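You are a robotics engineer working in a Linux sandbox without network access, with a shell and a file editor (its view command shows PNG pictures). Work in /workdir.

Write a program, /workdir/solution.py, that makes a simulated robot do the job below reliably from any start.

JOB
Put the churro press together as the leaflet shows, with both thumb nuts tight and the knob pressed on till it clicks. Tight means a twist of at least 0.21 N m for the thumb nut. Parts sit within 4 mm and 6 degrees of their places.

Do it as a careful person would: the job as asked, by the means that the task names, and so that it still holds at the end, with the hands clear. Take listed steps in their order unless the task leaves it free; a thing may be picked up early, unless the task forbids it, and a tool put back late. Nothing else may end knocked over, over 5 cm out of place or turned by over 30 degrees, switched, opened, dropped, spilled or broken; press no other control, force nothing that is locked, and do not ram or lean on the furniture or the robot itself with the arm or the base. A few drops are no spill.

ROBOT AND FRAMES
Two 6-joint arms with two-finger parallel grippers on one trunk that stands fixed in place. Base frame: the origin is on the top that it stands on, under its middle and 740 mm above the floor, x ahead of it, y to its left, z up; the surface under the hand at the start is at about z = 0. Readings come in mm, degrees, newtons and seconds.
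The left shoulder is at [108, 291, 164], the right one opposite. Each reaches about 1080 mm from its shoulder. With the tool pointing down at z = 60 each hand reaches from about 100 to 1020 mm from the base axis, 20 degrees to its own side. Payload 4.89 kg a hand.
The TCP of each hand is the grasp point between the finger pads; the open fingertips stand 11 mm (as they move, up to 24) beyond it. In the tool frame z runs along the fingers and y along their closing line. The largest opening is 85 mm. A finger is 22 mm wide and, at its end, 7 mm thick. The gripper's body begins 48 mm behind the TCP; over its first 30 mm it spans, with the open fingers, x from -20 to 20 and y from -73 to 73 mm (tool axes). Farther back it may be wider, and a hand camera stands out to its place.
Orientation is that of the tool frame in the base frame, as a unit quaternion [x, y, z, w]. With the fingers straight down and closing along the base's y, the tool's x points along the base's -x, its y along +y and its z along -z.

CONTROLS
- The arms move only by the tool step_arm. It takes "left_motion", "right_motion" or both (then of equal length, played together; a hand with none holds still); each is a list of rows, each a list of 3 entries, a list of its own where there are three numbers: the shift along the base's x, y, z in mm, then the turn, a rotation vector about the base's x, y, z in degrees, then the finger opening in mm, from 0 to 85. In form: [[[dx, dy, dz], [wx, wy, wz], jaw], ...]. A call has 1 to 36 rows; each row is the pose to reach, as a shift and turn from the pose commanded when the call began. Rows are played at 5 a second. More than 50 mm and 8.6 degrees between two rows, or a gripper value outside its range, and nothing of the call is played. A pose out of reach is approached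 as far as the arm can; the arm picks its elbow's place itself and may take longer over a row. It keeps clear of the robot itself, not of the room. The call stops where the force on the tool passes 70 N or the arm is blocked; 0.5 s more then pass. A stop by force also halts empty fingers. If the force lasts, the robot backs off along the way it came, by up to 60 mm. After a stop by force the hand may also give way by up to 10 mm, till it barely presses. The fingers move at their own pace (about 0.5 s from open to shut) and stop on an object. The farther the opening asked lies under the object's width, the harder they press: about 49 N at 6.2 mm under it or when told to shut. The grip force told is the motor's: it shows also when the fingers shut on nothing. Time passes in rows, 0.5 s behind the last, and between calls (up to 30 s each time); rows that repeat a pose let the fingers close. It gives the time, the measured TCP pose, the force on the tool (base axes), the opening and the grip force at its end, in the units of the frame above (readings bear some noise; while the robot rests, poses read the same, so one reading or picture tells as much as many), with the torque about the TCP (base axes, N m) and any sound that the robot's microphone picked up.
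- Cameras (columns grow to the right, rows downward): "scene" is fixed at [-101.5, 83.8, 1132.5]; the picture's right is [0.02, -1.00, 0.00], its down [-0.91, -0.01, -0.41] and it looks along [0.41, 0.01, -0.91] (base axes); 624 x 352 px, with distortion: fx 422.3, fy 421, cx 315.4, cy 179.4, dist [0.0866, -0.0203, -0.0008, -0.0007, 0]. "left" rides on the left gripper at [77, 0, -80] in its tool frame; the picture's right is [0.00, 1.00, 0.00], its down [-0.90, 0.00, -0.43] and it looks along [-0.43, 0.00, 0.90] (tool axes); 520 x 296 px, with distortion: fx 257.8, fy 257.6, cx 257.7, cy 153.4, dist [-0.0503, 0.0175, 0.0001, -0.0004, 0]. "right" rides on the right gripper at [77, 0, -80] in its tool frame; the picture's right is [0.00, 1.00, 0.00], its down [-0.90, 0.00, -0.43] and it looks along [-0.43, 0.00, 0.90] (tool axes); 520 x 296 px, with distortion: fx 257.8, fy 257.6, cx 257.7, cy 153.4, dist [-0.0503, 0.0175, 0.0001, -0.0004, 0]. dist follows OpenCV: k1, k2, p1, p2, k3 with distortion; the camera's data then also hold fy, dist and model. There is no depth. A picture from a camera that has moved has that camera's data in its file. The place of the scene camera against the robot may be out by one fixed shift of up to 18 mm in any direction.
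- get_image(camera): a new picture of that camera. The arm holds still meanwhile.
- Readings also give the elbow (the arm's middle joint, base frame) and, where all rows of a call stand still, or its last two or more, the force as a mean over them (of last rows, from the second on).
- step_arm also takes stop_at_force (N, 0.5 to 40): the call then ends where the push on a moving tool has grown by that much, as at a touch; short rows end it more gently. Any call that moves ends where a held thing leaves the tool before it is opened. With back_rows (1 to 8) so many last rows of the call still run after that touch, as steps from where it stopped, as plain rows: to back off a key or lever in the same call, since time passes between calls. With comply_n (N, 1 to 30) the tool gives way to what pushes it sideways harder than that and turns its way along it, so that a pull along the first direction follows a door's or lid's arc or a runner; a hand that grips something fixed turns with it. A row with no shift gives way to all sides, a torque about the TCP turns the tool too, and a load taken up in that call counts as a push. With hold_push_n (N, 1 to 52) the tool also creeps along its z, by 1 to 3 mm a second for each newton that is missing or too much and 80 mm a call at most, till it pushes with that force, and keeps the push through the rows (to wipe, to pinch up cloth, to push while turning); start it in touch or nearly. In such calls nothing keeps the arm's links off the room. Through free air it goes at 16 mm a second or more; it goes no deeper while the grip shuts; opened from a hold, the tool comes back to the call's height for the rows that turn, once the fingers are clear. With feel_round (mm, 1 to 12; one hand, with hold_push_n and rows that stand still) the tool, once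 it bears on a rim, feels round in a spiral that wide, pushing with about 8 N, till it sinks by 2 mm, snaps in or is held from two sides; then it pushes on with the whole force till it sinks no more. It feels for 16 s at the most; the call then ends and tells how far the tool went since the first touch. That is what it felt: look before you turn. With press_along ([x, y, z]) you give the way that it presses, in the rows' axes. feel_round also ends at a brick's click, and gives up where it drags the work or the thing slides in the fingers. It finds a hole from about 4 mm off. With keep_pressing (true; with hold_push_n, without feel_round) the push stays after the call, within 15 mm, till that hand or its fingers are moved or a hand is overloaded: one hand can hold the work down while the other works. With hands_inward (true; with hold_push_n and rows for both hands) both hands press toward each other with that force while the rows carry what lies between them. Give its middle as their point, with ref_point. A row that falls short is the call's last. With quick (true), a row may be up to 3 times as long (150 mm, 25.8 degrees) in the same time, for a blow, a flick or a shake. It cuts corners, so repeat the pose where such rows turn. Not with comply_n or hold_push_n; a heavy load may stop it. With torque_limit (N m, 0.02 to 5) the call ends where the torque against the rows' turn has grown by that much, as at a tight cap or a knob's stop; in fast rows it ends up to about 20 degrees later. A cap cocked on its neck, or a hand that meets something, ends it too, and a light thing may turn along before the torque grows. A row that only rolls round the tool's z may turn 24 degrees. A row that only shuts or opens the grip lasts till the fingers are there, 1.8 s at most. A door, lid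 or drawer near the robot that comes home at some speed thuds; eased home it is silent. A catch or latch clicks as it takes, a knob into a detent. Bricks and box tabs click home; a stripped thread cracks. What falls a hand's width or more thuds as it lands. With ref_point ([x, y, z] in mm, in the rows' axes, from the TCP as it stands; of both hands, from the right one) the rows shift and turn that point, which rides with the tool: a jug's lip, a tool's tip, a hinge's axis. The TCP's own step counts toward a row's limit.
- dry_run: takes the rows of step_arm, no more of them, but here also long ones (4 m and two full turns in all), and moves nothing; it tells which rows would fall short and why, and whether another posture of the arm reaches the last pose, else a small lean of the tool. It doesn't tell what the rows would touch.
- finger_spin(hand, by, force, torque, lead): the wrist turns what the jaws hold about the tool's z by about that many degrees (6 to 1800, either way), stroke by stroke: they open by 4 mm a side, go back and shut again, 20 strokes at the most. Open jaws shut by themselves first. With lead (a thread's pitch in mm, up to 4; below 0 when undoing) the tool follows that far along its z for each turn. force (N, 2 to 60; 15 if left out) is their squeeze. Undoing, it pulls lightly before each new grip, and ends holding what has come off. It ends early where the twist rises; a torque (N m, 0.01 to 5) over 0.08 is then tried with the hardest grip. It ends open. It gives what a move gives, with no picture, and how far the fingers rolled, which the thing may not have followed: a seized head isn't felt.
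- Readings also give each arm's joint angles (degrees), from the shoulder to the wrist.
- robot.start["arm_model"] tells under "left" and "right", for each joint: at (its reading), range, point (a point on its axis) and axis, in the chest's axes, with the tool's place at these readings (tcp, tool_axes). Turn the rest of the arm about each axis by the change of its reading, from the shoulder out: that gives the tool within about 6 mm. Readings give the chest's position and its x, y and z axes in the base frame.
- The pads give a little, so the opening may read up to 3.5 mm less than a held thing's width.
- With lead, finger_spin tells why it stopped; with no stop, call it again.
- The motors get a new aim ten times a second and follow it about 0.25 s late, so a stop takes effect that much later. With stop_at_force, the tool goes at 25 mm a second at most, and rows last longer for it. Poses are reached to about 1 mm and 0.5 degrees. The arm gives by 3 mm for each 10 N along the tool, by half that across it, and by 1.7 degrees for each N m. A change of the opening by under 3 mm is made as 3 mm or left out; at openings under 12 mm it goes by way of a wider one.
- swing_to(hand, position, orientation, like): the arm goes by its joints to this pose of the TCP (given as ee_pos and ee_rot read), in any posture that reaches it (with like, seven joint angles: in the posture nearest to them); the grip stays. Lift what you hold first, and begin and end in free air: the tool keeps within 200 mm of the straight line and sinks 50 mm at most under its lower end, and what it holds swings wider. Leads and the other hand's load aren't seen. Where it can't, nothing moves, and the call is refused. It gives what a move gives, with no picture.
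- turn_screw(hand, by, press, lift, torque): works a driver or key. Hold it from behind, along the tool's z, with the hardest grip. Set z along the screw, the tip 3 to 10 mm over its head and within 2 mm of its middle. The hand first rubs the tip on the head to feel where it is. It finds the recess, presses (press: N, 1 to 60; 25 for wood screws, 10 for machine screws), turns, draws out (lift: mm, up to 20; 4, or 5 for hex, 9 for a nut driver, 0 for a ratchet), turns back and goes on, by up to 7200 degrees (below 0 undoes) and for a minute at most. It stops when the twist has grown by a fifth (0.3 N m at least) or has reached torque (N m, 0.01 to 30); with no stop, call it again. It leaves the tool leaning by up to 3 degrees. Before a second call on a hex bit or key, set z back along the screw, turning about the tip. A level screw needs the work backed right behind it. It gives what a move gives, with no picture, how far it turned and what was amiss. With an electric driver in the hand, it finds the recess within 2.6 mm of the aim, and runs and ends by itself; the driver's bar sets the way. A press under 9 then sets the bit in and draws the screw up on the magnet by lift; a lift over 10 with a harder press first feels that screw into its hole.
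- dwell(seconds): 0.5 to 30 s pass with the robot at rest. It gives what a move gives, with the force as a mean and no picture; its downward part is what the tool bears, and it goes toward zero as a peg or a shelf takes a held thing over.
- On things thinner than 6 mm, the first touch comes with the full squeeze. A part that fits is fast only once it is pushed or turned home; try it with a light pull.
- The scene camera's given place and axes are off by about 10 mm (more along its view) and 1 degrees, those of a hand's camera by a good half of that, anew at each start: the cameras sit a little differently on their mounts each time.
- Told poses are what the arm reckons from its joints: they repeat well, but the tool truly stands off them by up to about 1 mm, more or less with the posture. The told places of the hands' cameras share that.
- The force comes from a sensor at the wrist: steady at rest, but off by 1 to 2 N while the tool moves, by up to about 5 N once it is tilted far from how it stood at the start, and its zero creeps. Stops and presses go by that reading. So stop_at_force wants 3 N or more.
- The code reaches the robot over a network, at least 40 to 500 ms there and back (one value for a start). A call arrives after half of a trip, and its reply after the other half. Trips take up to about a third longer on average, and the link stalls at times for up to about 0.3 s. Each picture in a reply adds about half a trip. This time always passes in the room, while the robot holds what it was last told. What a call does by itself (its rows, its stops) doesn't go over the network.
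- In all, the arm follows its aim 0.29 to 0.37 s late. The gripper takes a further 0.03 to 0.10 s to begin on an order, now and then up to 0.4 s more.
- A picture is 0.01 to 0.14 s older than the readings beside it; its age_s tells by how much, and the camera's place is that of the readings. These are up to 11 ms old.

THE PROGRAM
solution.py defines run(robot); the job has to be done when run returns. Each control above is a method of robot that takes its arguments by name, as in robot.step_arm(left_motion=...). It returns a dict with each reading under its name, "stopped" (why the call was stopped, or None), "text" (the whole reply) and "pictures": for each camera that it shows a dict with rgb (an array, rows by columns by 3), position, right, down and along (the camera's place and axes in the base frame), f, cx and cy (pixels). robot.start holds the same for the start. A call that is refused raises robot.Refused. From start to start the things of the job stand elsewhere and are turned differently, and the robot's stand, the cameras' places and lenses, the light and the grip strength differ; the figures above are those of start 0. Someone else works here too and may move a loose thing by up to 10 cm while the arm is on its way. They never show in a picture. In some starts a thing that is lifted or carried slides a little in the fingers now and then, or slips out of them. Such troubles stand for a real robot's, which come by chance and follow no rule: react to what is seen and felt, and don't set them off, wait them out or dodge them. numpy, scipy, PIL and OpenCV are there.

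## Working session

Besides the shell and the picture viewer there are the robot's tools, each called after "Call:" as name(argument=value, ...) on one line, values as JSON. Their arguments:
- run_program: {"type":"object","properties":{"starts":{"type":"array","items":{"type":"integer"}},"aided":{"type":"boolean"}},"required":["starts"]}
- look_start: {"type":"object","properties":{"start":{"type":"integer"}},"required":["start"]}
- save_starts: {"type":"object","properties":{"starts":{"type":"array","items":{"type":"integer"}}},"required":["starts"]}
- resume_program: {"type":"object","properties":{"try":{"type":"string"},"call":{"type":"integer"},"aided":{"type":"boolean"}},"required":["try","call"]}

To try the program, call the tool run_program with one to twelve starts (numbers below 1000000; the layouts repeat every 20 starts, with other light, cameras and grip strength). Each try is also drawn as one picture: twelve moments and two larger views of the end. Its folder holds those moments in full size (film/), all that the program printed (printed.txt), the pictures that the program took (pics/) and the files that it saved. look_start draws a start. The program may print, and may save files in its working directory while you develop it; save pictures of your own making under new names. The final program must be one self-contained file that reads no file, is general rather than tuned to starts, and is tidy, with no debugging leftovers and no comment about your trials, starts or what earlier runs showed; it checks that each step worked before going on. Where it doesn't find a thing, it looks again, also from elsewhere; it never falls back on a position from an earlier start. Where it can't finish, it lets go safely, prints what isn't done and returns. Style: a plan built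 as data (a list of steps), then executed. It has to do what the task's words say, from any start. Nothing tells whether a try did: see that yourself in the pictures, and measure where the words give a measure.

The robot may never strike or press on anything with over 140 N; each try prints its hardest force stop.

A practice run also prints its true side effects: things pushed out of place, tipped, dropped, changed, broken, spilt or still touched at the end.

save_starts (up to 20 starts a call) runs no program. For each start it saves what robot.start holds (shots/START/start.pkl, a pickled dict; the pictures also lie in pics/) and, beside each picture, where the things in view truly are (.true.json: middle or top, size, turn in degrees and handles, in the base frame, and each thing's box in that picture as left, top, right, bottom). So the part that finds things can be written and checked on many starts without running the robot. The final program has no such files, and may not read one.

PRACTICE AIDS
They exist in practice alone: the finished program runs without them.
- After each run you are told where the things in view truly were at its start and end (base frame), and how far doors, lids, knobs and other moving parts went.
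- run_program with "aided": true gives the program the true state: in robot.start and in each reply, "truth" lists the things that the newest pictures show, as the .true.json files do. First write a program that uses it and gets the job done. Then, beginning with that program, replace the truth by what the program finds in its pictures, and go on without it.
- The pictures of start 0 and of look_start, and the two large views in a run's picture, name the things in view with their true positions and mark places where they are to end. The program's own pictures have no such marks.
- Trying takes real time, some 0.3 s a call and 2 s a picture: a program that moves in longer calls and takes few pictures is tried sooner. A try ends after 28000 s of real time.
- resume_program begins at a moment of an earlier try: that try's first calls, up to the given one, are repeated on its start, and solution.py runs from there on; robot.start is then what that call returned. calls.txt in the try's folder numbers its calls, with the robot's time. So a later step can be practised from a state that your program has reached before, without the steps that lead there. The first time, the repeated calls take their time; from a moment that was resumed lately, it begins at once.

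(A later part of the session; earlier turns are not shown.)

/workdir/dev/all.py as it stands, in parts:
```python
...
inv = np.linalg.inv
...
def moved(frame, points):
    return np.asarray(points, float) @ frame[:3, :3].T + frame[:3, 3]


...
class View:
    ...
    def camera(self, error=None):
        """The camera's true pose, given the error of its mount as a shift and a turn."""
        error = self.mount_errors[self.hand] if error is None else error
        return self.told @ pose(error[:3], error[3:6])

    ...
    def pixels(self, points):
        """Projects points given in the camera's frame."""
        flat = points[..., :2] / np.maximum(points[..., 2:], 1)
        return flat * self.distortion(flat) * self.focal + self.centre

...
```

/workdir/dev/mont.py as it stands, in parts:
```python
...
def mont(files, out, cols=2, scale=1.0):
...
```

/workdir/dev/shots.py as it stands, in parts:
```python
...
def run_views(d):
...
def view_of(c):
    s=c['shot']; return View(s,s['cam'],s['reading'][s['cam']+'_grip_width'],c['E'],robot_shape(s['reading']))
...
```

Call:
run_program(starts=[2,3,4,5,8,9,10,11], aided=true)

```text
start 2: the program ran to its end; ended at 929 s after 457 calls; force stops 0; side effects: none; picture: runs/028_start2/film.png
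truly, at the start (base frame, mm): star nozzle middle [415.0, 188.0, 12.0], turned -24.0 degrees; press barrel middle [357.0, -154.0, 50.0], turned 103.0 degrees; plunger middle [458.0, 287.0, 83.0], turned -166.0 degrees; yoke bar middle [493.0, -193.0, 6.0], turned 22.0 degrees; thumb nut middle [221.0, -136.0, 8.0], turned -76.0 degrees; thumb nut middle [230.0, -215.0, 8.0], turned 111.0 degrees; plunger knob middle [354.0, -445.0, 17.0], turned -144.0 degrees; leaflet middle [630.0, 90.0, 133.0], turned -86.0 degrees; wooden ring middle [280.0, 170.0, 10.0], turned -90.0 degrees
truly, at the end (base frame, mm): star nozzle middle [360.0, 0.0, 68.0], turned -66.0 degrees; press barrel middle [361.0, -1.0, 129.0], turned 93.0 degrees; plunger middle [360.0, 0.0, 162.0], turned 149.0 degrees; yoke bar middle [361.0, 0.0, 185.0], turned 90.0 degrees; thumb nut middle [360.0, 52.0, 199.0], turned -25.0 degrees; thumb nut middle [360.0, -52.0, 199.0], turned -173.0 degrees; plunger knob middle [360.0, 0.0, 247.0], turned -69.0 degrees; wooden ring middle [280.0, 170.0, 10.0], turned -90.0 degrees
 done 7

start 3: the program ran to its end; ended at 982 s after 438 calls; force stops 0; side effects: none; picture: runs/028_start3/film.png
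truly, at the start (base frame, mm): star nozzle middle [252.0, -84.0, 12.0], turned 25.0 degrees; press barrel middle [490.0, -182.0, 50.0], turned -97.0 degrees; plunger middle [293.0, 187.0, 83.0], turned -92.0 degrees; yoke bar middle [261.0, -552.0, 6.0], turned 101.0 degrees; thumb nut middle [452.0, -34.0, 8.0], turned 100.0 degrees; thumb nut middle [445.0, -363.0, 8.0], turned -93.0 degrees; plunger knob middle [213.0, -264.0, 17.0], turned 24.0 degrees; leaflet middle [668.0, -124.0, 133.0], turned -89.0 degrees; wooden ring middle [280.0, 20.0, 10.0], turned -90.0 degrees
truly, at the end (base frame, mm): press barrel middle [360.0, -150.0, 129.0], turned -72.0 degrees; plunger middle [360.0, -150.0, 162.0], turned -152.0 degrees; yoke bar middle [360.0, -149.0, 185.0], turned -90.0 degrees; thumb nut middle [360.0, -98.0, 199.0], turned 90.0 degrees; thumb nut middle [360.0, -202.0, 199.0], turned 2.0 degrees; plunger knob middle [360.0, -150.0, 247.0], turned 39.0 degrees
 done 7

start 4: the program ran to its end; ended at 1252 s after 564 calls; force stops 0; side effects: none; picture: runs/028_start4/film.png
truly, at the start (base frame, mm): star nozzle middle [243.0, 123.0, 12.0], turned -93.0 degrees; press barrel middle [426.0, 467.0, 50.0], turned 60.0 degrees; plunger middle [515.0, 181.0, 83.0], turned -139.0 degrees; yoke bar middle [187.0, -311.0, 6.0], turned -161.0 degrees; thumb nut middle [254.0, -105.0, 8.0], turned -11.0 degrees; thumb nut middle [459.0, -112.0, 8.0], turned -125.0 degrees; plunger knob middle [390.0, -200.0, 17.0], turned -119.0 degrees; wooden ring middle [280.0, 220.0, 10.0], turned -90.0 degrees; leaflet middle [664.0, 0.0, 133.0], turned -92.0 degrees
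truly, at the end (base frame, mm): press barrel middle [360.0, 49.0, 129.0], turned -24.0 degrees; plunger middle [361.0, 49.0, 162.0], turned -169.0 degrees; yoke bar middle [360.0, 50.0, 185.0], turned -90.0 degrees; thumb nut middle [360.0, 102.0, 199.0], turned 39.0 degrees; thumb nut middle [360.0, -2.0, 199.0], turned 162.0 degrees; plunger knob middle [361.0, 49.0, 247.0], turned 68.0 degrees
Setback: the yoke is not where it was
Setback: the knob does not go in
Setback: the knob has tipped in the fingers
Setback: the knob is not where it was
 done 7

start 5: the program ran to its end; ended at 1493 s after 583 calls; force stops 0; side effects: none; picture: runs/028_start5/film.png
truly, at the start (base frame, mm): star nozzle middle [351.0, 528.0, 12.0], turned -1.0 degrees; press barrel middle [167.0, 170.0, 50.0], turned 152.0 degrees; plunger middle [166.0, 322.0, 83.0], turned -5.0 degrees; yoke bar middle [162.0, -97.0, 6.0], turned -70.0 degrees; thumb nut middle [202.0, -210.0, 8.0], turned 32.0 degrees; thumb nut middle [438.0, -10.0, 8.0], turned -60.0 degrees; plunger knob middle [196.0, 82.0, 17.0], turned 13.0 degrees; leaflet middle [643.0, 100.0, 133.0], turned -95.0 degrees
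truly, at the end (base frame, mm): star nozzle middle [367.0, 100.0, 78.0], turned -77.0 degrees; press barrel middle [167.0, 170.0, 50.0], turned 152.0 degrees; plunger middle [400.0, 260.0, 83.0], turned -27.0 degrees; yoke bar middle [162.0, -97.0, 6.0], turned -70.0 degrees; thumb nut middle [202.0, -210.0, 8.0], turned 32.0 degrees; thumb nut middle [438.0, -10.0, 8.0], turned -60.0 degrees; plunger knob middle [196.0, 82.0, 17.0], turned 13.0 degrees; wooden ring middle [280.0, 270.0, 10.0], turned -90.0 degrees
Setback: the nozzle slipped out of the fingers
Setback: the fingers missed the nozzle
Setback: the fingers missed the nozzle
Setback: the fingers missed the nozzle
Setback: the left arm stopped in row 2 (left hand): the held thing left the tool; the commanded pose is now the measured one
Setback: the fingers missed the nozzle
Setback: the fingers missed the nozzle
Setback: the fingers missed the nozzle
Setback: the fingers missed the nozzle
Setback: the fingers missed the nozzle
Setback: the fingers missed the nozzle
Setback: the fingers missed the nozzle
Setback: the fingers missed the nozzle
Setback: the fingers missed the nozzle
Setback: the fingers missed the nozzle
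Setback: the fingers missed the nozzle
Setback: the fingers missed the nozzle
Setback: the fingers missed the nozzle
Setback: the fingers missed the nozzle
Setback: the fingers missed the nozzle
Setback: the fingers missed the nozzle
Setback: the fingers missed the nozzle
Stopping: too many attempts failed. Not done: nozzle into the cup, cone down; barrel onto the nozzle; plunger into the barrel; yoke over the rod and the studs; first thumb nut tight; second thumb nut tight; knob pressed onto the rod
 done 0

start 8: the program ran to its end; ended at 932 s after 439 calls; force stops 0; side effects: none; picture: runs/028_start8/film.png
truly, at the start (base frame, mm): star nozzle middle [328.0, 264.0, 12.0], turned -127.0 degrees; press barrel middle [104.0, 47.0, 50.0], turned 149.0 degrees; plunger middle [408.0, 168.0, 83.0], turned 90.0 degrees; yoke bar middle [208.0, -193.0, 6.0], turned -89.0 degrees; thumb nut middle [337.0, -240.0, 8.0], turned 82.0 degrees; thumb nut middle [95.0, -97.0, 8.0], turned -113.0 degrees; plunger knob middle [288.0, -127.0, 17.0], turned 57.0 degrees; leaflet middle [550.0, 123.0, 133.0], turned -90.0 degrees
truly, at the end (base frame, mm): press barrel middle [260.0, 50.0, 129.0], turned 110.0 degrees; plunger middle [261.0, 51.0, 162.0], turned 60.0 degrees; yoke bar middle [260.0, 50.0, 185.0], turned -90.0 degrees; thumb nut middle [260.0, -2.0, 199.0], turned 50.0 degrees; thumb nut middle [260.0, 102.0, 199.0], turned -76.0 degrees; plunger knob middle [261.0, 51.0, 247.0], turned 72.0 degrees
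Setback: the thumb nut is not where it was
 done 7

start 9: the program ran to its end; ended at 893 s after 407 calls; force stops 0; side effects: none; picture: runs/028_start9/film.png
truly, at the start (base frame, mm): star nozzle middle [429.0, 129.0, 12.0], turned -154.0 degrees; press barrel middle [183.0, 75.0, 50.0], turned 63.0 degrees; plunger middle [185.0, 190.0, 83.0], turned -93.0 degrees; yoke bar middle [416.0, -86.0, 6.0], turned -97.0 degrees; thumb nut middle [307.0, -221.0, 8.0], turned 129.0 degrees; thumb nut middle [322.0, -30.0, 8.0], turned -14.0 degrees; plunger knob middle [235.0, -42.0, 17.0], turned 171.0 degrees; leaflet middle [589.0, 44.0, 133.0], turned -87.0 degrees
truly, at the end (base frame, mm): press barrel middle [310.0, 100.0, 129.0], turned 53.0 degrees; plunger middle [311.0, 100.0, 162.0], turned -108.0 degrees; yoke bar middle [310.0, 100.0, 185.0], turned -90.0 degrees; thumb nut middle [310.0, 48.0, 199.0], turned 98.0 degrees; thumb nut middle [310.0, 152.0, 199.0], turned 22.0 degrees; plunger knob middle [311.0, 100.0, 247.0], turned 171.0 degrees
 done 7

start 10: the program ran to its end; ended at 1165 s after 470 calls; force stops 0; side effects: none; picture: runs/028_start10/film.png
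truly, at the start (base frame, mm): star nozzle middle [216.0, -234.0, 12.0], turned 79.0 degrees; press barrel middle [202.0, 187.0, 50.0], turned 177.0 degrees; plunger middle [275.0, 316.0, 83.0], turned 176.0 degrees; yoke bar middle [375.0, -264.0, 6.0], turned -21.0 degrees; thumb nut middle [150.0, -130.0, 8.0], turned -97.0 degrees; thumb nut middle [416.0, -156.0, 8.0], turned -140.0 degrees; plunger knob middle [359.0, -427.0, 17.0], turned -115.0 degrees; leaflet middle [668.0, 43.0, 133.0], turned -91.0 degrees
truly, at the end (base frame, mm): press barrel middle [360.0, -49.0, 129.0], turned 152.0 degrees; plunger middle [361.0, -49.0, 162.0], turned 115.0 degrees; yoke bar middle [361.0, -50.0, 185.0], turned 90.0 degrees; thumb nut middle [360.0, 2.0, 199.0], turned -136.0 degrees; thumb nut middle [360.0, -102.0, 199.0], turned -53.0 degrees; plunger knob middle [361.0, -49.0, 247.0], turned -36.0 degrees; wooden ring middle [280.0, 120.0, 10.0], turned -90.0 degrees
Setback: the nozzle slipped out of the fingers
Setback: the nozzle is not where it was
 done 7

start 11: the program ran to its end; ended at 1652 s after 765 calls; force stops 0; side effects: none; picture: runs/028_start11/film.png
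truly, at the start (base frame, mm): star nozzle middle [360.0, 419.0, 12.0], turned -106.0 degrees; press barrel middle [117.0, 83.0, 50.0], turned -60.0 degrees; plunger middle [267.0, 305.0, 83.0], turned 49.0 degrees; yoke bar middle [411.0, 141.0, 6.0], turned 93.0 degrees; thumb nut middle [210.0, -126.0, 8.0], turned -158.0 degrees; thumb nut middle [353.0, -28.0, 8.0], turned -138.0 degrees; plunger knob middle [102.0, -7.0, 17.0], turned -78.0 degrees; leaflet middle [567.0, 191.0, 133.0], turned -93.0 degrees
truly, at the end (base frame, mm): press barrel middle [261.0, 149.0, 129.0], turned -55.0 degrees; plunger middle [261.0, 150.0, 162.0], turned 5.0 degrees; yoke bar middle [261.0, 150.0, 185.0], turned 90.0 degrees; thumb nut middle [260.0, 98.0, 199.0], turned 172.0 degrees; thumb nut middle [260.0, 202.0, 199.0], turned -82.0 degrees; plunger knob middle [261.0, 150.0, 247.0], turned -167.0 degrees; leaflet middle [567.0, 191.0, 133.0], turned -93.0 degrees
Setback: the yoke does not go in
Setback: the yoke does not go in
Setback: the yoke does not go in
Setback: the yoke does not go in
Setback: the yoke does not go in
Setback: the yoke does not go in
Setback: the thumb nut is not to be seen in its place
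 done 7
```

```bash
cd /workdir/runs; grep -v "^    " 028_start5/log.txt | awk '/INSERT nozzle/{f=1} f' | cut -c1-190 | head -75
```

```text
INSERT nozzle into the cup, cone down -145
  #71 184.6 l n29  [358.9, 100.4, 258.0] F [1.0, 0.9, -1.0] T [-0.12, 0.14, 0.01] w 41.5 0.0 stopped in row 29 (left hand): the held thing left the tool; the comma 
Setback: the nozzle slipped out of the fingers
LOSE nozzle [359.  100.2 230.8]
  #72 186.8 l n6  [328.2, 117.8, 240.8] F [1.1, 0.6, -0.2] T [-0.05, 0.16, -0.01] w 41.5 0.0  
  #73 189.7 l n10 {'stop_at_force': 6.0} [327.9, 117.4, 190.7] F [0.5, 0.6, 0.0] T [-0.05, 0.12, 0.01] w 41.1 0.1  
  #74 pic 24 left
  #75 192.9 l n9  [327.3, 85.0, 240.5] F [0.6, 0.7, -0.5] T [-0.06, 0.07, 0.0] w 41.1 0.0  
  #76 195.8 l n10 {'stop_at_force': 6.0} [327.6, 84.9, 190.2] F [0.7, 0.5, -0.4] T [-0.02, 0.1, 0.01] w 41.1 0.0  
  #77 pic 25 left
  #78 203.5 l n30  [395.4, 97.9, 240.9] F [0.5, 0.5, -0.4] T [-0.1, 0.1, 0.02] w 41.5 0.0  
  #79 206.4 l n10 {'stop_at_force': 6.0} [395.5, 97.9, 190.8] F [0.8, 0.7, -0.3] T [-0.1, 0.13, 0.03] w 41.1 0.1  
  #80 pic 26 left
   rec nozzle [361.9  98.1  56.4] y89.9 l0.0 merit 0.49 n109
   rec nozzle [357.7  99.8  58.9] y89.9 l0.0 merit 0.38 n138
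   rec nozzle [358.4 101.2  61.4] y89.9 l0.0 merit 0.42 n167
   rec nozzle [357.9 101.2  63.9] y89.9 l0.0 merit 0.50 n211
   rec nozzle [360.7  98.7  66.4] y89.9 l0.0 merit 0.53 n241
   rec nozzle [360.5  99.1  68.9] y89.9 l0.0 merit 0.54 n260
   rec nozzle [358.2 100.2  70.1] y89.9 l0.0 merit 0.54 n262
INSPECT nozzle [358.2 100.2  70.1] y89.9 l0.0 fixed False err [-7.8  5.2  1.6] tilt 38 yaw -93.0 
  #81 209.1 l n2  [395.5, 97.8, 190.9] F [1.0, 0.8, -0.1] T [-0.11, 0.16, 0.03] w 62.6 0.1  
  #82 217.1 l n34  [357.9, 100.7, 240.3] F [1.2, 0.8, -0.7] T [-0.09, 0.19, 0.0] w 62.6 0.1  
  #83 218.4 l n2 {'stop_at_force': 6.0} [357.9, 100.9, 235.2] F [0.9, 0.3, -0.2] T [-0.03, 0.13, 0.03] w 62.6 0.0  
  #84 pic 27 left
   rec nozzle [359.4  99.1  70.1] y89.9 l0.0 merit 0.82 n84
SIGHT nozzle err [-6.6  4.1  1.6] tilt 38 yaw -93.0 
  #85 219.9 l n1  [359.8, 99.3, 235.5] F [1.4, 1.0, -0.6] T [-0.12, 0.22, 0.02] w 62.6 0.0  
  #86 225.4 l n23 {'stop_at_force': 6.0} [359.5, 99.3, 122.1] F [0.8, 1.2, -0.1] T [-0.16, 0.11, 0.0] w 62.6 0.1  
  #87 pic 28 left
   rec nozzle [357.9  98.4  70.1] y89.9 l0.0 merit 0.50 n114
SIGHT nozzle err [-8.1  3.4  1.6] tilt 38 yaw -93.0 
  #88 226.9 l n1  [357.5, 98.3, 122.5] F [1.2, 0.6, -0.3] T [-0.08, 0.16, 0.01] w 62.6 0.1  
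  #89 228.5 l n3 {'stop_at_force': 6.0} [357.8, 98.1, 108.1] F [0.9, 0.3, -0.4] T [-0.05, 0.13, 0.01] w 62.6 0.1  
  #90 pic 29 left
   rec nozzle [356.1  97.5  70.1] y89.9 l0.0 merit 0.46 n117
SIGHT nozzle err [-9.9  2.5  1.6] tilt 38 yaw -93.0 
  #91 230.0 l n1  [356.2, 97.8, 108.2] F [1.0, 0.5, -0.3] T [-0.04, 0.17, 0.02] w 62.6 0.0  
LOSE nozzle [356.1  97.5  81.6]
  #92 231.5 l n2  [356.8, 97.6, 109.9] F [1.4, 0.4, 4.3] T [-0.03, 0.25, -0.02] w 41.5 1.1  
Setback: the fingers missed the nozzle
  #93 233.6 l n2  [357.0, 97.5, 109.9] F [0.8, 0.9, -0.5] T [-0.1, 0.11, -0.01] w 53.7 0.0  
  #94 239.9 l n27 {'stop_at_force': 12} [356.1, 98.0, 242.7] F [0.8, 1.0, -1.0] T [-0.12, 0.11, 0.01] w 53.7 0.0  
  #95 247.7 l n33  [394.9, 98.0, 215.4] F [0.9, 0.4, -0.7] T [-0.06, 0.15, 0.01] w 53.7 0.0  
  #96 249.6 l n5 {'stop_at_force': 6.0} [394.9, 97.8, 191.0] F [0.7, 0.6, -0.4] T [-0.11, 0.12, 0.03] w 53.7 0.1  
  #97 pic 30 left
  #98 253.8 l n12  [527.8, 52.2, 499.8] F [0.7, 0.8, -0.5] T [-0.1, 0.11, 0.0] w 53.7 0.0  
  #99 256.8 r n11  [324.2, 104.9, 391.6] F [-0.9, -1.2, 0.3] T [0.19, -0.13, 0.03] w 33.7 0.0  
  #100 264.9 r n36 {'stop_at_force': 6.0} [324.3, 104.2, 211.6] F [-1.2, -0.9, 0.0] T [0.17, -0.16, 0.05] w 33.7 0.0  
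  #101 266.6 r n4 {'stop_at_force': 6.0} [324.5, 104.5, 191.5] F [-0.9, -0.7, 0.1] T [0.12, -0.11, 0.02] w 33.7 0.1  
  #102 pic 31 right
  #103 271.6 r n16  [129.1, -99.0, 359.9] F [-1.0, -1.4, 0.0] T [0.22, -0.13, 0.0] w 33.7 0.1  
  #104 274.3 l n9  [400.9, 136.0, 275.8] F [0.4, 0.7, 0.0] T [-0.07, 0.07, 0.0] w 53.7 0.1  
  #105 pic 32 left
   rec nozzle [359.1 101.7  56.4] y89.9 l0.0 merit 0.26 n107
   rec nozzle [356.  102.   58.9] y89.9 l0.0 merit 0.29 n114
   rec nozzle [357.8 101.1  61.4] y89.9 l0.0 merit 0.45 n145
   rec nozzle [359.5  99.6  63.9] y89.9 l0.0 merit 0.57 n200
   rec nozzle [362.4  98.5  66.4] y89.9 l0.0 merit 0.60 n222
   rec nozzle [360.5  98.9  68.9] y89.9 l0.0 merit 0.59 n236
   rec nozzle [359.5  99.3  70.1] y89.9 l0.0 merit 0.59 n270
INSPECT nozzle [362.4  98.5  66.4] y89.9 l0.0 fixed False err [-3.6  2.5 -3.1] tilt 45 yaw -94.0 
  #106 276.9 l n2  [400.8, 136.1, 275.8] F [0.7, 0.4, -0.2] T [-0.02, 0.11, -0.01] w 62.6 0.1  
  #107 278.5 l n3  [362.3, 98.8, 235.1] F [1.1, 0.8, -0.3] T [-0.09, 0.16, -0.01] w 62.6 0.0  
  #108 pic 33 left
   rec nozzle [359.5 101.   66.4] y89.9 l0.0 merit 0.78 n70
SIGHT nozzle err [-6.5  5.  -3.1] tilt 45 yaw -94.0 
  #109 280.2 l n1  [360.1, 101.4, 235.0] F [1.1, 1.0, -0.7] T [-0.12, 0.17, 0.02] w 62.6 0.0  
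  #110 285.9 l n24 {'stop_at_force': 6.0} [360.0, 101.3, 118.4] F [0.8, 0.9, -0.2] T [-0.12, 0.11, 0.01] w 62.6 0.0  
  #111 pic 34 left
   rec nozzle [357.7 102.6  66.4] y89.9 l0.0 merit 0.45 n115
SIGHT nozzle err [-8.3  6.6 -3.1] tilt 45 yaw -94.0 
  #112 287.4 l n1  [357.5, 103.1, 118.7] F [0.9, 0.8, -0.4] T [-0.1, 0.14, 0.01] w 62.6 0.0  
  #113 288.9 l n3 {'stop_at_force': 6.0} [357.9, 102.7, 105.7] F [0.5, 1.1, 2.8] T [-0.13, 0.1, 0.01] w 62.9 0.5  
  #114 pic 35 left
```

```bash
cd /workdir/runs; grep -v "^    " 028_start11/log.txt | awk '/Done: plunger/{f=1} f' | grep -v "pic \|SIGHT\|   rec" | cut -c1-190 | head -70
```

```text
Done: plunger into the barrel
PLAN yoke left turn 180 slant 0 goal [259.7 149.8 178.9] y-89.9 l0.0 park 0 
  #124 268.4 l n2  [258.7, 150.7, 283.6] F [-0.2, 0.2, -1.0] T [-0.02, -0.02, 0.01] w 56.0 0.1  
  #125 271.0 l n9  [409.1, 141.4, 235.0] F [0.3, -0.3, -1.3] T [0.05, 0.06, 0.01] w 56.0 0.0  
  #127 272.2 l n1  [409.1, 141.2, 235.1] F [0.2, -0.5, -1.2] T [0.08, 0.05, 0.01] w 56.0 0.0  
  #128 280.1 l n36 {'stop_at_force': 6.0} [409.8, 141.1, 57.5] F [0.1, 0.2, 0.0] T [-0.03, 0.05, 0.01] w 56.0 0.0  
  #129 281.4 l n3 {'stop_at_force': 6.0} [409.9, 141.3, 42.7] F [0.1, 0.3, -0.4] T [-0.04, 0.04, 0.03] w 56.0 0.1  
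  #131 282.6 l n1  [414.5, 140.2, 42.5] F [-0.1, 0.3, -0.5] T [-0.07, 0.0, 0.02] w 56.0 0.1  
  #132 284.2 l n4 {'stop_at_force': 6.0} [415.0, 140.4, 26.4] F [0.1, 0.3, -0.2] T [-0.03, 0.04, 0.02] w 56.0 0.1  
  #134 285.4 l n1  [414.5, 141.0, 26.6] F [0.3, -0.1, 0.0] T [0.02, 0.06, 0.02] w 56.0 0.1  
LOSE yoke [414.7 140.3   6. ]
  #135 286.9 l n2  [414.5, 141.1, 26.6] F [0.0, 0.0, -0.5] T [-0.11, -0.01, 0.01] w 32.0 24.4  
  #136 289.4 l n9 {'stop_at_force': 15} [414.4, 140.5, 71.3] F [0.1, 0.0, -2.1] T [-0.05, 0.04, 0.0] w 32.0 24.6  
CHECK_GRIP [  1.1  -0.1 -27.5] y0.0 l0.0 nominal -26.2 lean 0 err [  1.3 -50.5  -1.2] tilt 1 yaw 93.0 
INSERT yoke over the rod and the studs -180
  #138 294.7 l n17  [259.7, 150.8, 291.1] F [0.8, -0.4, -1.9] T [-0.01, 0.15, 0.01] w 32.0 24.1  
  #139 296.0 l n3 {'stop_at_force': 6.0} [259.6, 150.8, 280.4] F [0.2, -0.3, -1.7] T [-0.02, 0.06, 0.02] w 32.0 24.9  
CHECK_GRIP [  0.7  -0.3 -26.8] y0.0 l0.0 nominal -26.2 lean 0 err [ -0.8 -49.8  -0.4] tilt 0 yaw 90.0 
   fit stand [259.6 149.8   0.9] y89.9 l0.0 merit 0.07 n68
  #141 297.8 l n1  [259.6, 150.6, 280.0] F [0.3, -0.1, -1.6] T [-0.05, 0.07, 0.01] w 32.0 24.1  
  #142 301.0 l n36 {'stop_at_force': 5} [259.7, 150.3, 270.3] F [0.4, 0.4, 0.3] T [-0.1, 0.06, 0.02] w 32.0 24.4 stopped in row 13 (left hand): the force on the tool changed by as muc 
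  #143 302.1 l n2 {'stop_at_force': 15} [259.4, 150.4, 279.9] F [0.3, -0.1, -2.2] T [-0.05, 0.07, 0.0] w 32.0 24.0  
CHECK_GRIP [  0.9  -0.3 -26.9] y0.0 l0.0 nominal -26.2 lean 0 err [ -1.  -50.4  -1. ] tilt 0 yaw 90.0 
   fit stand [259.5 149.8   0.9] y89.9 l0.0 merit 0.06 n71
  #145 303.8 l n1  [259.4, 150.4, 279.8] F [0.3, -0.3, -2.3] T [-0.02, 0.07, 0.0] w 32.0 24.5  
  #146 307.4 l n36 {'stop_at_force': 5} [259.9, 150.9, 269.3] F [1.0, 0.1, -0.3] T [-0.03, 0.15, 0.03] w 32.0 24.6 stopped in row 14 (left hand): the force on the tool changed by as muc 
  #147 308.7 l n3 {'stop_at_force': 15} [259.6, 151.1, 280.0] F [0.7, 0.2, -2.6] T [-0.09, 0.11, 0.0] w 32.0 24.5  
CHECK_GRIP [  0.8  -0.3 -26.7] y0.0 l0.0 nominal -26.2 lean 0 err [ -0.8 -50.6  -0.7] tilt 0 yaw 90.0 
   fit stand [259.6 149.8   0.9] y89.9 l0.0 merit 0.06 n67
  #149 310.4 l n1  [259.6, 152.3, 279.3] F [0.4, -0.7, -2.2] T [0.05, 0.06, 0.0] w 32.0 24.9  
  #150 313.8 l n36 {'stop_at_force': 5} [259.6, 151.8, 269.1] F [0.2, 0.2, 0.3] T [-0.07, 0.03, 0.02] w 32.0 24.6 stopped in row 14 (left hand): the force on the tool changed by as muc 
  #151 315.1 l n3 {'stop_at_force': 15} [259.6, 151.9, 280.0] F [0.2, -0.1, -2.7] T [-0.04, 0.06, -0.01] w 32.0 24.7  
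CHECK_GRIP [  1.   -0.1 -27.6] y0.0 l0.0 nominal -26.2 lean 0 err [ -0.4 -50.1  -1.6] tilt 1 yaw 90.0 
   fit stand [259.5 149.9   0.9] y90.2 l0.0 merit 0.27 n89
  #153 317.0 l n1  [259.4, 150.0, 280.8] F [0.6, 0.2, -2.4] T [-0.09, 0.11, 0.0] w 32.0 24.9  
  #154 320.4 l n36 {'stop_at_force': 5} [259.0, 150.1, 270.5] F [-0.3, 0.4, -0.1] T [-0.08, 0.01, 0.03] w 32.0 24.5 stopped in row 14 (left hand): the force on the tool changed by as muc 
  #155 321.5 l n2 {'stop_at_force': 15} [259.1, 150.1, 280.6] F [0.0, -0.1, -2.4] T [-0.04, 0.03, -0.01] w 32.0 24.4  
CHECK_GRIP [  0.7  -0.5 -26. ] y0.0 l0.0 nominal -26.2 lean 0 err [ -1.3 -50.5   0.6] tilt 1 yaw 90.0 
   fit stand [259.4 149.8   0.9] y89.9 l0.0 merit 0.05 n70
  #157 323.3 l n1  [258.2, 150.7, 279.0] F [0.2, -0.1, -2.2] T [-0.02, 0.04, 0.0] w 32.0 24.6  
  #158 326.6 l n36 {'stop_at_force': 5} [259.1, 150.8, 269.3] F [0.3, 0.2, -0.5] T [-0.06, 0.05, 0.01] w 32.0 24.6 stopped in row 13 (left hand): the force on the tool changed by as muc 
  #159 327.7 l n2 {'stop_at_force': 15} [259.1, 150.8, 279.1] F [0.5, -0.3, -2.8] T [-0.02, 0.1, 0.0] w 32.0 24.6  
CHECK_GRIP [  0.7  -0.5 -25.7] y0.0 l0.0 nominal -26.2 lean 0 err [ -1.4 -49.9   0.4] tilt 0 yaw 90.0 
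   fit stand [259.4 149.8   0.9] y90.0 l0.0 merit 0.05 n70
  #161 329.5 l n1  [260.6, 150.5, 278.4] F [0.2, -0.1, -2.3] T [-0.05, 0.05, 0.02] w 32.0 24.3  
  #162 332.5 l n36 {'stop_at_force': 5} [260.4, 150.3, 270.6] F [-0.2, 0.1, 0.0] T [-0.03, 0.02, 0.01] w 32.0 24.6 stopped in row 12 (left hand): the force on the tool changed by as muc 
  #163 333.6 l n2 {'stop_at_force': 15} [260.4, 150.1, 278.2] F [-0.2, 0.2, -2.3] T [-0.09, -0.01, 0.0] w 32.0 24.6  
Setback: the yoke does not go in
  #164 335.7 l n7 {'stop_at_force': 12} [260.8, 150.8, 313.7] F [0.5, 0.0, -2.2] T [-0.05, 0.09, -0.01] w 32.0 24.5  
PUT_DOWN [ 380.6 -210.     0. ] y-52.1 l0.0
  #165 340.8 r n16  [510.7, -422.8, 501.8] F [-0.4, -0.1, -0.1] T [0.03, -0.03, -0.01] w 85.2 0.0  
  #166 344.7 l n16  [380.3, -209.1, 313.4] F [0.1, 0.7, -2.0] T [-0.15, -0.01, 0.01] w 32.0 24.3  
  #167 352.6 l n36 {'stop_at_force': 6.0} [380.1, -209.0, 135.0] F [0.7, 0.8, -1.9] T [-0.16, 0.09, 0.02] w 32.0 24.9  
  #168 356.6 l n16 {'stop_at_force': 6.0} [380.0, -209.1, 55.5] F [-0.1, -0.3, -1.4] T [0.0, -0.03, 0.01] w 32.0 24.4  
CHECK_GRIP [  0.9  -0.1 -27.5] y0.0 l0.0 nominal -26.2 lean 0 err [ 30.5 -39.9  -1. ] tilt 0 yaw 128.0 
  #170 358.3 l n1  [380.0, -209.1, 55.6] F [0.2, -0.3, -1.2] T [-0.01, 0.03, 0.01] w 32.0 24.8  
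  #171 361.7 l n31 {'stop_at_force': 5} [380.1, -209.1, 26.6] F [0.0, 0.8, 0.3] T [-0.12, 0.01, 0.01] w 32.0 24.8 stopped in row 14 (left hand): the force on the tool changed by as muc 
  #172 363.0 l n2  [380.0, -209.1, 26.6] F [0.1, 0.3, -0.2] T [-0.03, 0.02, 0.01] w 43.6 0.1  
  #173 365.1 l n7 {'stop_at_force': 12} [379.8, -209.0, 61.3] F [0.3, 0.2, -0.9] T [-0.03, 0.07, -0.02] w 43.6 0.0  
  #174 366.5 l n2  [379.8, -209.0, 61.2] F [0.1, 0.4, -1.1] T [-0.06, 0.04, -0.01] w 55.6 0.1  
  #175 374.2 l n35 {'stop_at_force': 12} [379.8, -208.9, 236.7] F [0.0, -0.2, -0.7] T [0.02, 0.03, 0.01] w 55.6 0.0  
PLAN yoke left turn 0 slant 0 goal [259.7 149.8 178.9] y90.1 l0.0 park 0 
  #176 376.0 l n2  [379.8, -208.9, 236.6] F [-0.3, -0.1, -0.7] T [0.0, -0.01, -0.01] w 55.6 0.1  
  #177 377.1 l n2  [380.3, -209.5, 235.4] F [-0.3, -0.1, -0.5] T [0.02, -0.02, 0.02] w 55.6 0.2  
  #179 378.4 l n1  [381.7, -211.2, 235.4] F [0.2, 0.2, -0.8] T [-0.02, 0.06, 0.0] w 55.6 0.1  
  #180 386.3 l n36 {'stop_at_force': 6.0} [381.9, -211.2, 57.3] F [-0.1, 0.1, -0.5] T [-0.01, 0.03, 0.01] w 55.6 0.0  
  #181 387.6 l n3 {'stop_at_force': 6.0} [381.7, -210.9, 42.3] F [0.0, 0.7, -0.5] T [-0.1, 0.02, 0.03] w 55.6 0.1  
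  #183 388.8 l n1  [380.4, -209.4, 42.3] F [-0.2, -0.2, -0.6] T [0.04, -0.01, 0.02] w 55.6 0.1  
  #184 390.3 l n4 {'stop_at_force': 6.0} [380.4, -209.7, 26.2] F [0.2, 0.1, -0.5] T [-0.02, 0.06, 0.02] w 55.6 0.1  
  #186 391.5 l n1  [379.9, -209.1, 26.5] F [0.4, 0.1, -0.7] T [0.0, 0.08, 0.02] w 55.6 0.1  
```

```bash
cd /workdir/dev; export OMP_NUM_THREADS=1; python - <<'EOF'
from shots import *
V=run_views('028_start5'); ims=[]
for i in (24,25,26,30,31,32):
    v=view_of(V[i]); uv=v.pixels(moved(inv(v.camera()),[[360,100,80]]))[0].astype(int)
    im=(v.image[max(0,uv[1]-55):uv[1]+55,max(0,uv[0]-70):uv[0]+70,::-1]*255).astype(np.uint8); ims.append(cv2.resize(im,None,fx=3,fy=3,interpolation=cv2.INTER_CUBIC))
    print([t for t in V[i]['truth'] if t['name']=='star nozzle'])
mont(ims,M,3)
EOF
grep -n "rec yoke\|SIGHT yoke\|fit yoke" /workdir/runs/028_start11/log.txt | head -14 | cut -c1-150;  grep -h "rec yoke" /workdir/runs/028_start[2389]/log.txt | cut -c1-150 | head -24
```

```text
[{'name': 'star nozzle', 'centre': [366.0, 95.0, 80.0], 'size': [50.0, 50.0, 23.0], 'yaw': -93.0, 'tilt': 38, 'foot_top_z': [49.0, 111.0]}]
[{'name': 'star nozzle', 'centre': [366.0, 95.0, 80.0], 'size': [50.0, 50.0, 23.0], 'yaw': -93.0, 'tilt': 38, 'foot_top_z': [49.0, 111.0]}]
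[{'name': 'star nozzle', 'centre': [366.0, 95.0, 80.0], 'size': [50.0, 50.0, 23.0], 'yaw': -93.0, 'tilt': 38, 'foot_top_z': [49.0, 111.0]}]
[{'name': 'star nozzle', 'centre': [366.0, 96.0, 81.0], 'size': [50.0, 50.0, 23.0], 'yaw': -94.0, 'tilt': 45, 'foot_top_z': [48.0, 114.0]}]
[{'name': 'star nozzle', 'centre': [366.0, 96.0, 81.0], 'size': [50.0, 50.0, 23.0], 'yaw': -94.0, 'tilt': 45, 'foot_top_z': [48.0, 114.0]}]
[{'name': 'star nozzle', 'centre': [366.0, 96.0, 81.0], 'size': [50.0, 50.0, 23.0], 'yaw': -94.0, 'tilt': 45, 'foot_top_z': [48.0, 114.0]}]
210:   rec yoke [409.9 141.1   0. ] y93.1 l0.0 merit 0.83 n102
211:SIGHT yoke err [-1.1  0.1  0. ] tilt 0 yaw 93.0 
216:   rec yoke [414.8 140.    0. ] y92.6 l0.0 merit 0.37 n228
217:SIGHT yoke err [  1.8 -50.    0. ] tilt 0 yaw 93.0 
221:   rec yoke [414.7 140.3   0. ] y92.6 l0.0 merit 0.47 n208
222:SIGHT yoke err [  1.7 -49.7   0. ] tilt 0 yaw 93.0 
287:   rec yoke [ 381.8 -211.4    0. ] y-51.9 l0.0 merit 0.45 n102
288:SIGHT yoke err [ 31.8 -41.4   0. ] tilt 0 yaw 128.0 
293:   rec yoke [ 380.6 -209.9    0. ] y-51.9 l0.0 merit 0.41 n239
294:SIGHT yoke err [ 30.6 -39.9   0. ] tilt 0 yaw 128.0 
298:   rec yoke [ 380.1 -209.5    0. ] y-51.8 l0.0 merit 0.51 n210
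299:SIGHT yoke err [ 30.1 -39.5   0. ] tilt 0 yaw 128.0 
363:   rec yoke [ 381.3 -212.2    0. ] y-52.4 l0.0 merit 0.42 n102
364:SIGHT yoke err [ 31.3 -41.2   0. ] tilt 0 yaw 128.0 
   rec yoke [ 492.2 -193.6    0. ] y21.5 l0.0 merit 0.91 n98
   rec yoke [ 492.  -193.6    0. ] y21.5 l0.0 merit 0.88 n226
   rec yoke [ 491.8 -193.7    0. ] y21.5 l0.0 merit 0.88 n233
   rec yoke [359.6  -0.9 244.7] y88.8 l0.0 merit 0.15 n157
   rec yoke [360.6  -1.7 200.7] y86.5 l0.0 merit 0.30 n195
   rec yoke [360.6  -1.  179.7] y90.1 l0.0 merit 0.77 n147
   rec yoke [ 261.1 -551.9    0. ] y101.0 l0.0 merit 0.87 n95
   rec yoke [ 261. -552.    0.] y101.1 l0.0 merit 0.83 n229
   rec yoke [ 260.7 -551.6    0. ] y101.2 l0.0 merit 0.80 n236
   rec yoke [ 159.4 -109.6    0. ] y47.7 l0.0 merit 0.86 n98
   rec yoke [ 160.  -109.9    0. ] y47.5 l0.0 merit 0.86 n227
   rec yoke [ 160.  -109.8    0. ] y47.5 l0.0 merit 0.82 n241
   rec yoke [ 359.7 -149.3  244.6] y88.8 l0.0 merit 0.18 n162
   rec yoke [ 360.3 -149.8  200.6] y90.4 l0.0 merit 0.33 n194
   rec yoke [ 360.  -149.3  179.6] y90.6 l0.0 merit 0.78 n155
   rec yoke [ 209.4 -192.5    0. ] y91.4 l0.0 merit 0.88 n100
   rec yoke [ 209.4 -192.5    0. ] y91.3 l0.0 merit 0.77 n233
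   rec yoke [ 209.6 -192.4    0. ] y91.3 l0.0 merit 0.69 n213
   rec yoke [260.6  50.6 244.8] y89.8 l0.0 merit 0.07 n159
   rec yoke [259.7  51.3 200.8] y90.7 l0.0 merit 0.18 n202
   rec yoke [260.9  50.5 179.8] y89.9 l0.0 merit 0.68 n142
   rec yoke [416.5 -86.    0. ] y83.6 l0.0 merit 0.90 n100
   rec yoke [416.8 -85.5   0. ] y83.5 l0.0 merit 0.87 n231
   rec yoke [416.5 -85.9   0. ] y83.4 l0.0 merit 0.87 n214
```

View /workdir/work/m.png

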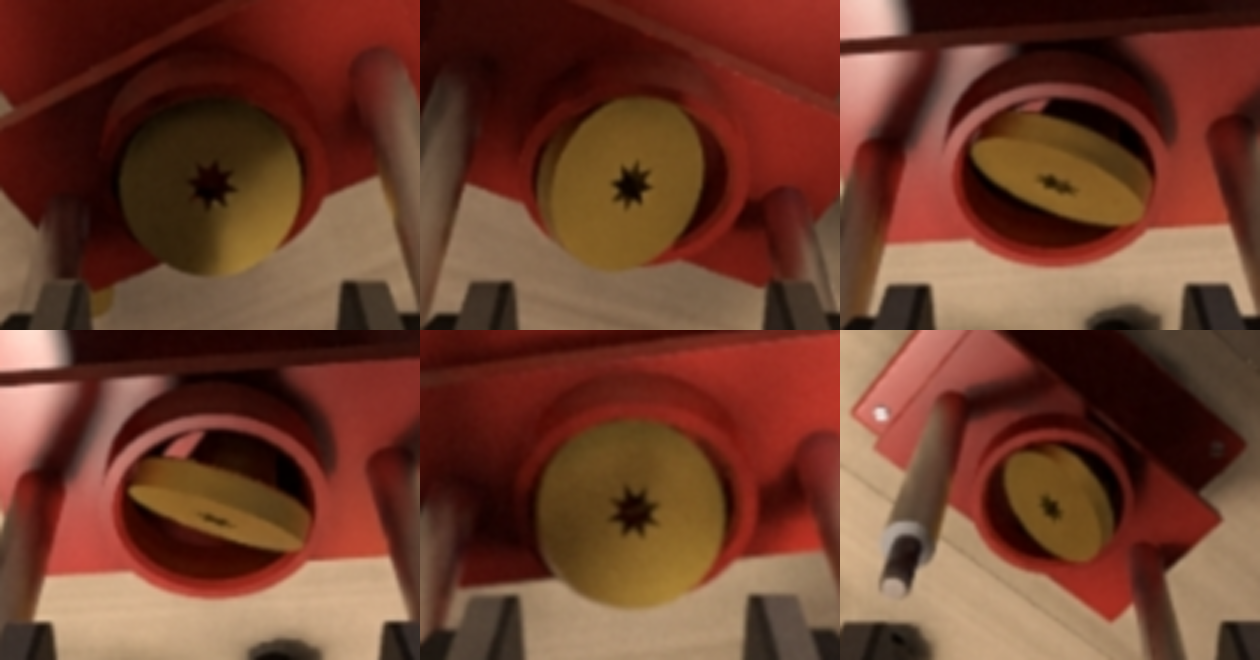

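```bash
cd /workdir/runs; for d in 02[0-9]_start*; do [ -f $d/log.txt ] || continue; grep -B2 -A14 "slipped out" $d/log.txt | awk -v d=$d '/slipped out/{print d, $0, "|", prev} {prev=$0}' | sed 's/Setback: the //; s/ slipped out of the fingers//; s/F \[.*w / w /; s/(.*//' ; done | cut -c1-150; grep -v "^    " 028_start4/log.txt | awk '/Done: second/{f=1} f' | grep -v "pic \|SIGHT\|   rec" | cut -c1-170 | head -48
```

```text
023_start1 barrel onto the nozzle: the barrel |   #101 247.1 l n20  [497.4, 367.4, 301.2]  w 11 
023_start1 barrel onto the nozzle: the barrel |   #121 282.1 l n16  [463.7, 400.8, 245.3]  w 4 
023_start1 plunger into the barrel: the plunger |   #165 367.1 r n11  [160.9, 110.5, 361.8]  w 6 
023_start10 barrel onto the nozzle: the barrel |   #71 167.5 r n20  [193.1, 21.2, 275.7]  w 10 
023_start4 barrel onto the nozzle: the barrel |   #70 148.4 l n21  [426.4, 467.7, 274.4]  w 4 
023_start5 nozzle into the cup, cone down: the nozzle |   #68 171.9 l n22  [372.0, 120.5, 248.0]  w 22 
023_start6 nozzle into the cup, cone down: the nozzle |   #46 120.2 r n7 {'stop_at_force': 15} [86.9, 201.8, 73.9]  w 7 
023_start6 barrel onto the nozzle: the barrel |   #142 327.7 l n10  [309.8, 99.5, 276.2]  w 10 
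023_start7 plunger into the barrel: the plunger |   #119 297.1 l n24  [518.9, 233.6, 364.6]  w 17 
025_start10 setback barrel the barrel |   #65 156.0 r n11  [162.1, 32.3, 132.0]  w 7 
025_start10 setback yoke the yoke |   #193 430.7 r n12  [361.7, -289.6, 160.5]  w 11 
025_start18 setback thumb nut the thumb nut |   #207 447.3 r n36  [289.2, -216.6, 76.0]  w 11 
027_start0 plunger |   #95 228.4 l n25  [414.0, 68.5, 243.3]  w 10 
027_start1 barrel |   #104 293.9 l n30  [540.2, 307.7, 211.8]  w 11 
027_start1 barrel |   #208 650.1 r n20  [253.9, 49.3, 306.2]  w 12 
027_start1 yoke |   #345 1046.6 r n17  [469.2, 133.4, 271.4]  w 9 
027_start1 knob |   #965 2225.1 l n26  [336.1, -8.3, 146.3]  w 13 
027_start1 knob |   #1200 2995.1 r n19  [330.7, -23.0, 206.7]  w 6 
027_start4 nozzle |   #47 113.2 l n15  [242.3, 124.5, 220.5]  w 5 
027_start4 nozzle |   #76 213.0 l n36  [213.3, 55.3, 88.8]  w 36 
027_start4 plunger |   #175 448.0 l n20  [493.3, 154.4, 256.9]  w 5 
027_start4 plunger |   #201 528.2 l n18  [472.3, 133.8, 299.4]  w 7 
027_start5 thumb nut |   #187 455.9 l n22  [299.8, -95.1, 123.8]  w 10 
027_start5 thumb nut |   #536 1423.0 l n10 {'stop_at_force': 15} [278.9, -100.3, 70.8]  w 10 
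027_start5 thumb nut |   #622 1659.5 l n15  [300.5, -39.2, 180.1]  w 7 
027_start7 thumb nut |   #293 681.1 r n16  [398.1, 4.8, 213.8]  w 5 
028_start10 nozzle |   #48 126.9 l n25  [233.3, -71.5, 142.5]  w 13 
028_start5 nozzle |   #71 184.6 l n29  [358.9, 100.4, 258.0]  w 29 
Done: second thumb nut tight
PLAN knob right turn 15 slant 0 goal [359.8  50.2 232.1] y44.9 l0.0 park 0 
  #410 908.4 r n2  [359.4, 102.6, 254.9] F [-0.5, 0.8, 0.0] T [-0.12, -0.06, 0.01] w 62.4 0.0  
  #411 912.2 r n14  [390.6, -200.5, 284.1] F [-0.3, 0.8, 0.3] T [-0.11, -0.03, 0.01] w 62.4 0.0  
  #412 914.9 r n10 {'stop_at_force': 6.0} [390.5, -200.3, 234.1] F [-0.3, 0.5, 0.8] T [-0.07, -0.03, 0.01] w 62.4 0.0  
  #414 916.0 r n1  [390.2, -201.3, 234.4] F [0.0, 0.0, 0.5] T [0.02, 0.02, 0.02] w 62.4 0.0  
  #415 923.9 r n36 {'stop_at_force': 6.0} [390.3, -200.9, 57.9] F [0.3, 0.1, 0.6] T [-0.01, 0.03, 0.02] w 62.4 0.0  
  #417 924.9 r n1  [390.2, -199.9, 57.9] F [-0.1, 0.2, 1.1] T [-0.03, -0.02, 0.01] w 62.4 0.0  
  #418 926.6 r n5 {'stop_at_force': 6.0} [390.4, -199.8, 37.1] F [-0.2, 0.3, 0.7] T [-0.05, -0.01, 0.01] w 62.4 0.2  
  #420 927.7 r n1  [390.4, -199.9, 37.0] F [-0.7, 0.4, 0.6] T [-0.06, -0.09, 0.01] w 62.4 0.0  
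LOSE knob [ 390.6 -199.9   17. ]
  #421 929.8 r n2  [390.4, -199.9, 37.2] F [-0.8, 0.1, 3.7] T [-0.05, 0.02, 0.01] w 37.6 37.7  
  #422 932.3 r n9 {'stop_at_force': 15} [390.5, -200.4, 81.6] F [-0.1, 0.8, -0.6] T [-0.11, -0.02, -0.01] w 37.6 37.3  
CHECK_GRIP [ -0.4   0.2 -37.1] y-0.0 l0.0 nominal -37.1 lean 0 err [0.1 0.8 0.5] tilt 0 yaw -119.0 
INSERT knob pressed onto the rod -45
  #424 937.9 r n20  [359.4, 50.0, 301.6] F [0.2, 0.7, -0.3] T [-0.1, 0.03, -0.01] w 36.4 35.2  
  #425 939.2 r n3 {'stop_at_force': 6.0} [360.0, 50.1, 292.0] F [-0.2, 0.5, 0.3] T [-0.07, -0.04, 0.01] w 36.4 35.1  
CHECK_GRIP [ -2.   -0.2 -38.6] y-0.0 l0.0 nominal -37.1 lean 0 err [-0.2 -0.4  2.3] tilt 9 yaw -90.0 
   fit stand [358.8  50.3   0.7] y90.3 l0.0 merit 0.68 n159
  #427 940.8 r n1  [360.0, 51.2, 293.0] F [0.0, 0.4, 0.2] T [-0.05, -0.01, 0.01] w 36.4 35.7  
  #428 942.7 r n24 {'stop_at_force': 5} [360.0, 51.1, 286.0] F [0.0, 0.5, 0.5] T [-0.06, -0.01, 0.01] w 36.4 35.4 stopped in row 6 (right hand): the force on the tool cha
  #429 943.8 r n2 {'stop_at_force': 15} [360.0, 51.0, 293.4] F [-0.2, 0.7, -0.7] T [-0.07, -0.01, -0.01] w 36.4 35.6  
CHECK_GRIP [ -2.1  -0.2 -39.9] y-0.0 l0.0 nominal -37.1 lean 0 err [-0.3 -0.6  0.5] tilt 9 yaw -90.0 
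   fit stand [359.4  50.3   0.7] y90.1 l0.0 merit 0.69 n150
  #431 945.4 r n1  [361.1, 50.9, 294.1] F [-0.2, 0.4, -0.3] T [-0.04, -0.02, 0.0] w 36.4 35.5  
  #432 947.6 r n24 {'stop_at_force': 5} [361.2, 51.2, 285.9] F [0.0, 0.4, 1.0] T [-0.06, 0.0, 0.01] w 36.4 35.9 stopped in row 8 (right hand): the force on the tool chang
  #433 948.7 r n2 {'stop_at_force': 15} [361.0, 51.1, 295.0] F [-0.1, 0.2, -0.7] T [-0.03, 0.0, 0.0] w 36.4 35.2  
CHECK_GRIP [ -1.9  -0.2 -40.2] y-0.0 l0.0 nominal -37.1 lean 0 err [-0.2 -0.4  0.8] tilt 9 yaw -90.0 
   fit stand [359.7  50.1   0.7] y89.8 l0.0 merit 0.66 n136
  #435 950.3 r n1  [361.3, 52.3, 294.6] F [-0.3, 0.4, -0.5] T [-0.06, -0.04, 0.0] w 36.4 35.4  
  #436 952.5 r n24 {'stop_at_force': 5} [360.5, 52.3, 286.2] F [-0.2, 0.6, 1.0] T [-0.09, -0.04, 0.03] w 36.4 34.7 stopped in row 8 (right hand): the force on the tool ch
  #437 953.6 r n2 {'stop_at_force': 15} [360.4, 52.3, 295.1] F [0.0, 0.5, -0.7] T [-0.05, -0.01, 0.0] w 36.4 35.2  
CHECK_GRIP [ -1.8  -0.2 -40.4] y-0.0 l0.0 nominal -37.1 lean 0 err [ 0.3 -1.1  0.7] tilt 9 yaw -90.0 
   fit stand [359.9  50.1   0.7] y89.8 l0.0 merit 0.69 n134
  #439 955.2 r n1  [360.5, 50.4, 294.9] F [0.2, 0.7, 0.1] T [-0.1, 0.02, 0.0] w 36.4 35.1  
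  #440 957.5 r n24 {'stop_at_force': 5} [360.4, 50.5, 286.0] F [-0.1, 0.5, 1.5] T [-0.06, -0.02, 0.01] w 36.4 35.2 stopped in row 9 (right hand): the force on the tool ch
  #441 958.6 r n2 {'stop_at_force': 15} [360.2, 50.5, 295.1] F [0.0, 0.0, -0.5] T [0.01, 0.01, -0.01] w 36.4 34.9  
CHECK_GRIP [ -1.8  -0.2 -40.4] y-0.0 l0.0 nominal -37.1 lean 0 err [ 0.1 -0.9  0.7] tilt 9 yaw -90.0 
   fit stand [359.4  50.1   0.7] y90.1 l0.0 merit 0.70 n152
  #443 960.2 r n1  [360.6, 51.4, 295.6] F [-0.2, -0.1, -0.4] T [0.03, -0.03, 0.0] w 36.4 35.2  
  #444 962.5 r n24 {'stop_at_force': 5} [360.3, 51.1, 286.1] F [0.4, 0.2, 1.4] T [-0.04, 0.06, 0.01] w 36.4 35.2 stopped in row 9 (right hand): the force on the tool chan
  #445 963.6 r n2 {'stop_at_force': 15} [360.5, 51.0, 295.1] F [0.0, 0.6, -0.2] T [-0.06, 0.01, 0.0] w 36.4 35.3  
CHECK_GRIP [ -1.7  -0.2 -40.6] y-0.0 l0.0 nominal -37.1 lean 0 err [ 0.4 -0.3  0.5] tilt 9 yaw -90.0 
   fit stand [359.5  50.1   0.7] y90.0 l0.0 merit 0.70 n151
  #447 965.2 r n1  [361.5, 51.0, 294.9] F [-0.2, 0.9, -0.1] T [-0.11, -0.02, 0.01] w 36.4 34.9  
  #448 967.6 r n24 {'stop_at_force': 5} [361.5, 51.0, 286.1] F [-0.3, 0.1, 1.2] T [-0.04, -0.05, 0.0] w 36.4 35.6 stopped in row 9 (right hand): the force on the tool cha
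  #449 968.7 r n2 {'stop_at_force': 15} [361.7, 51.2, 295.0] F [-0.1, 0.5, -0.6] T [-0.05, -0.02, 0.01] w 36.4 35.2  
Setback: the knob does not go in
```

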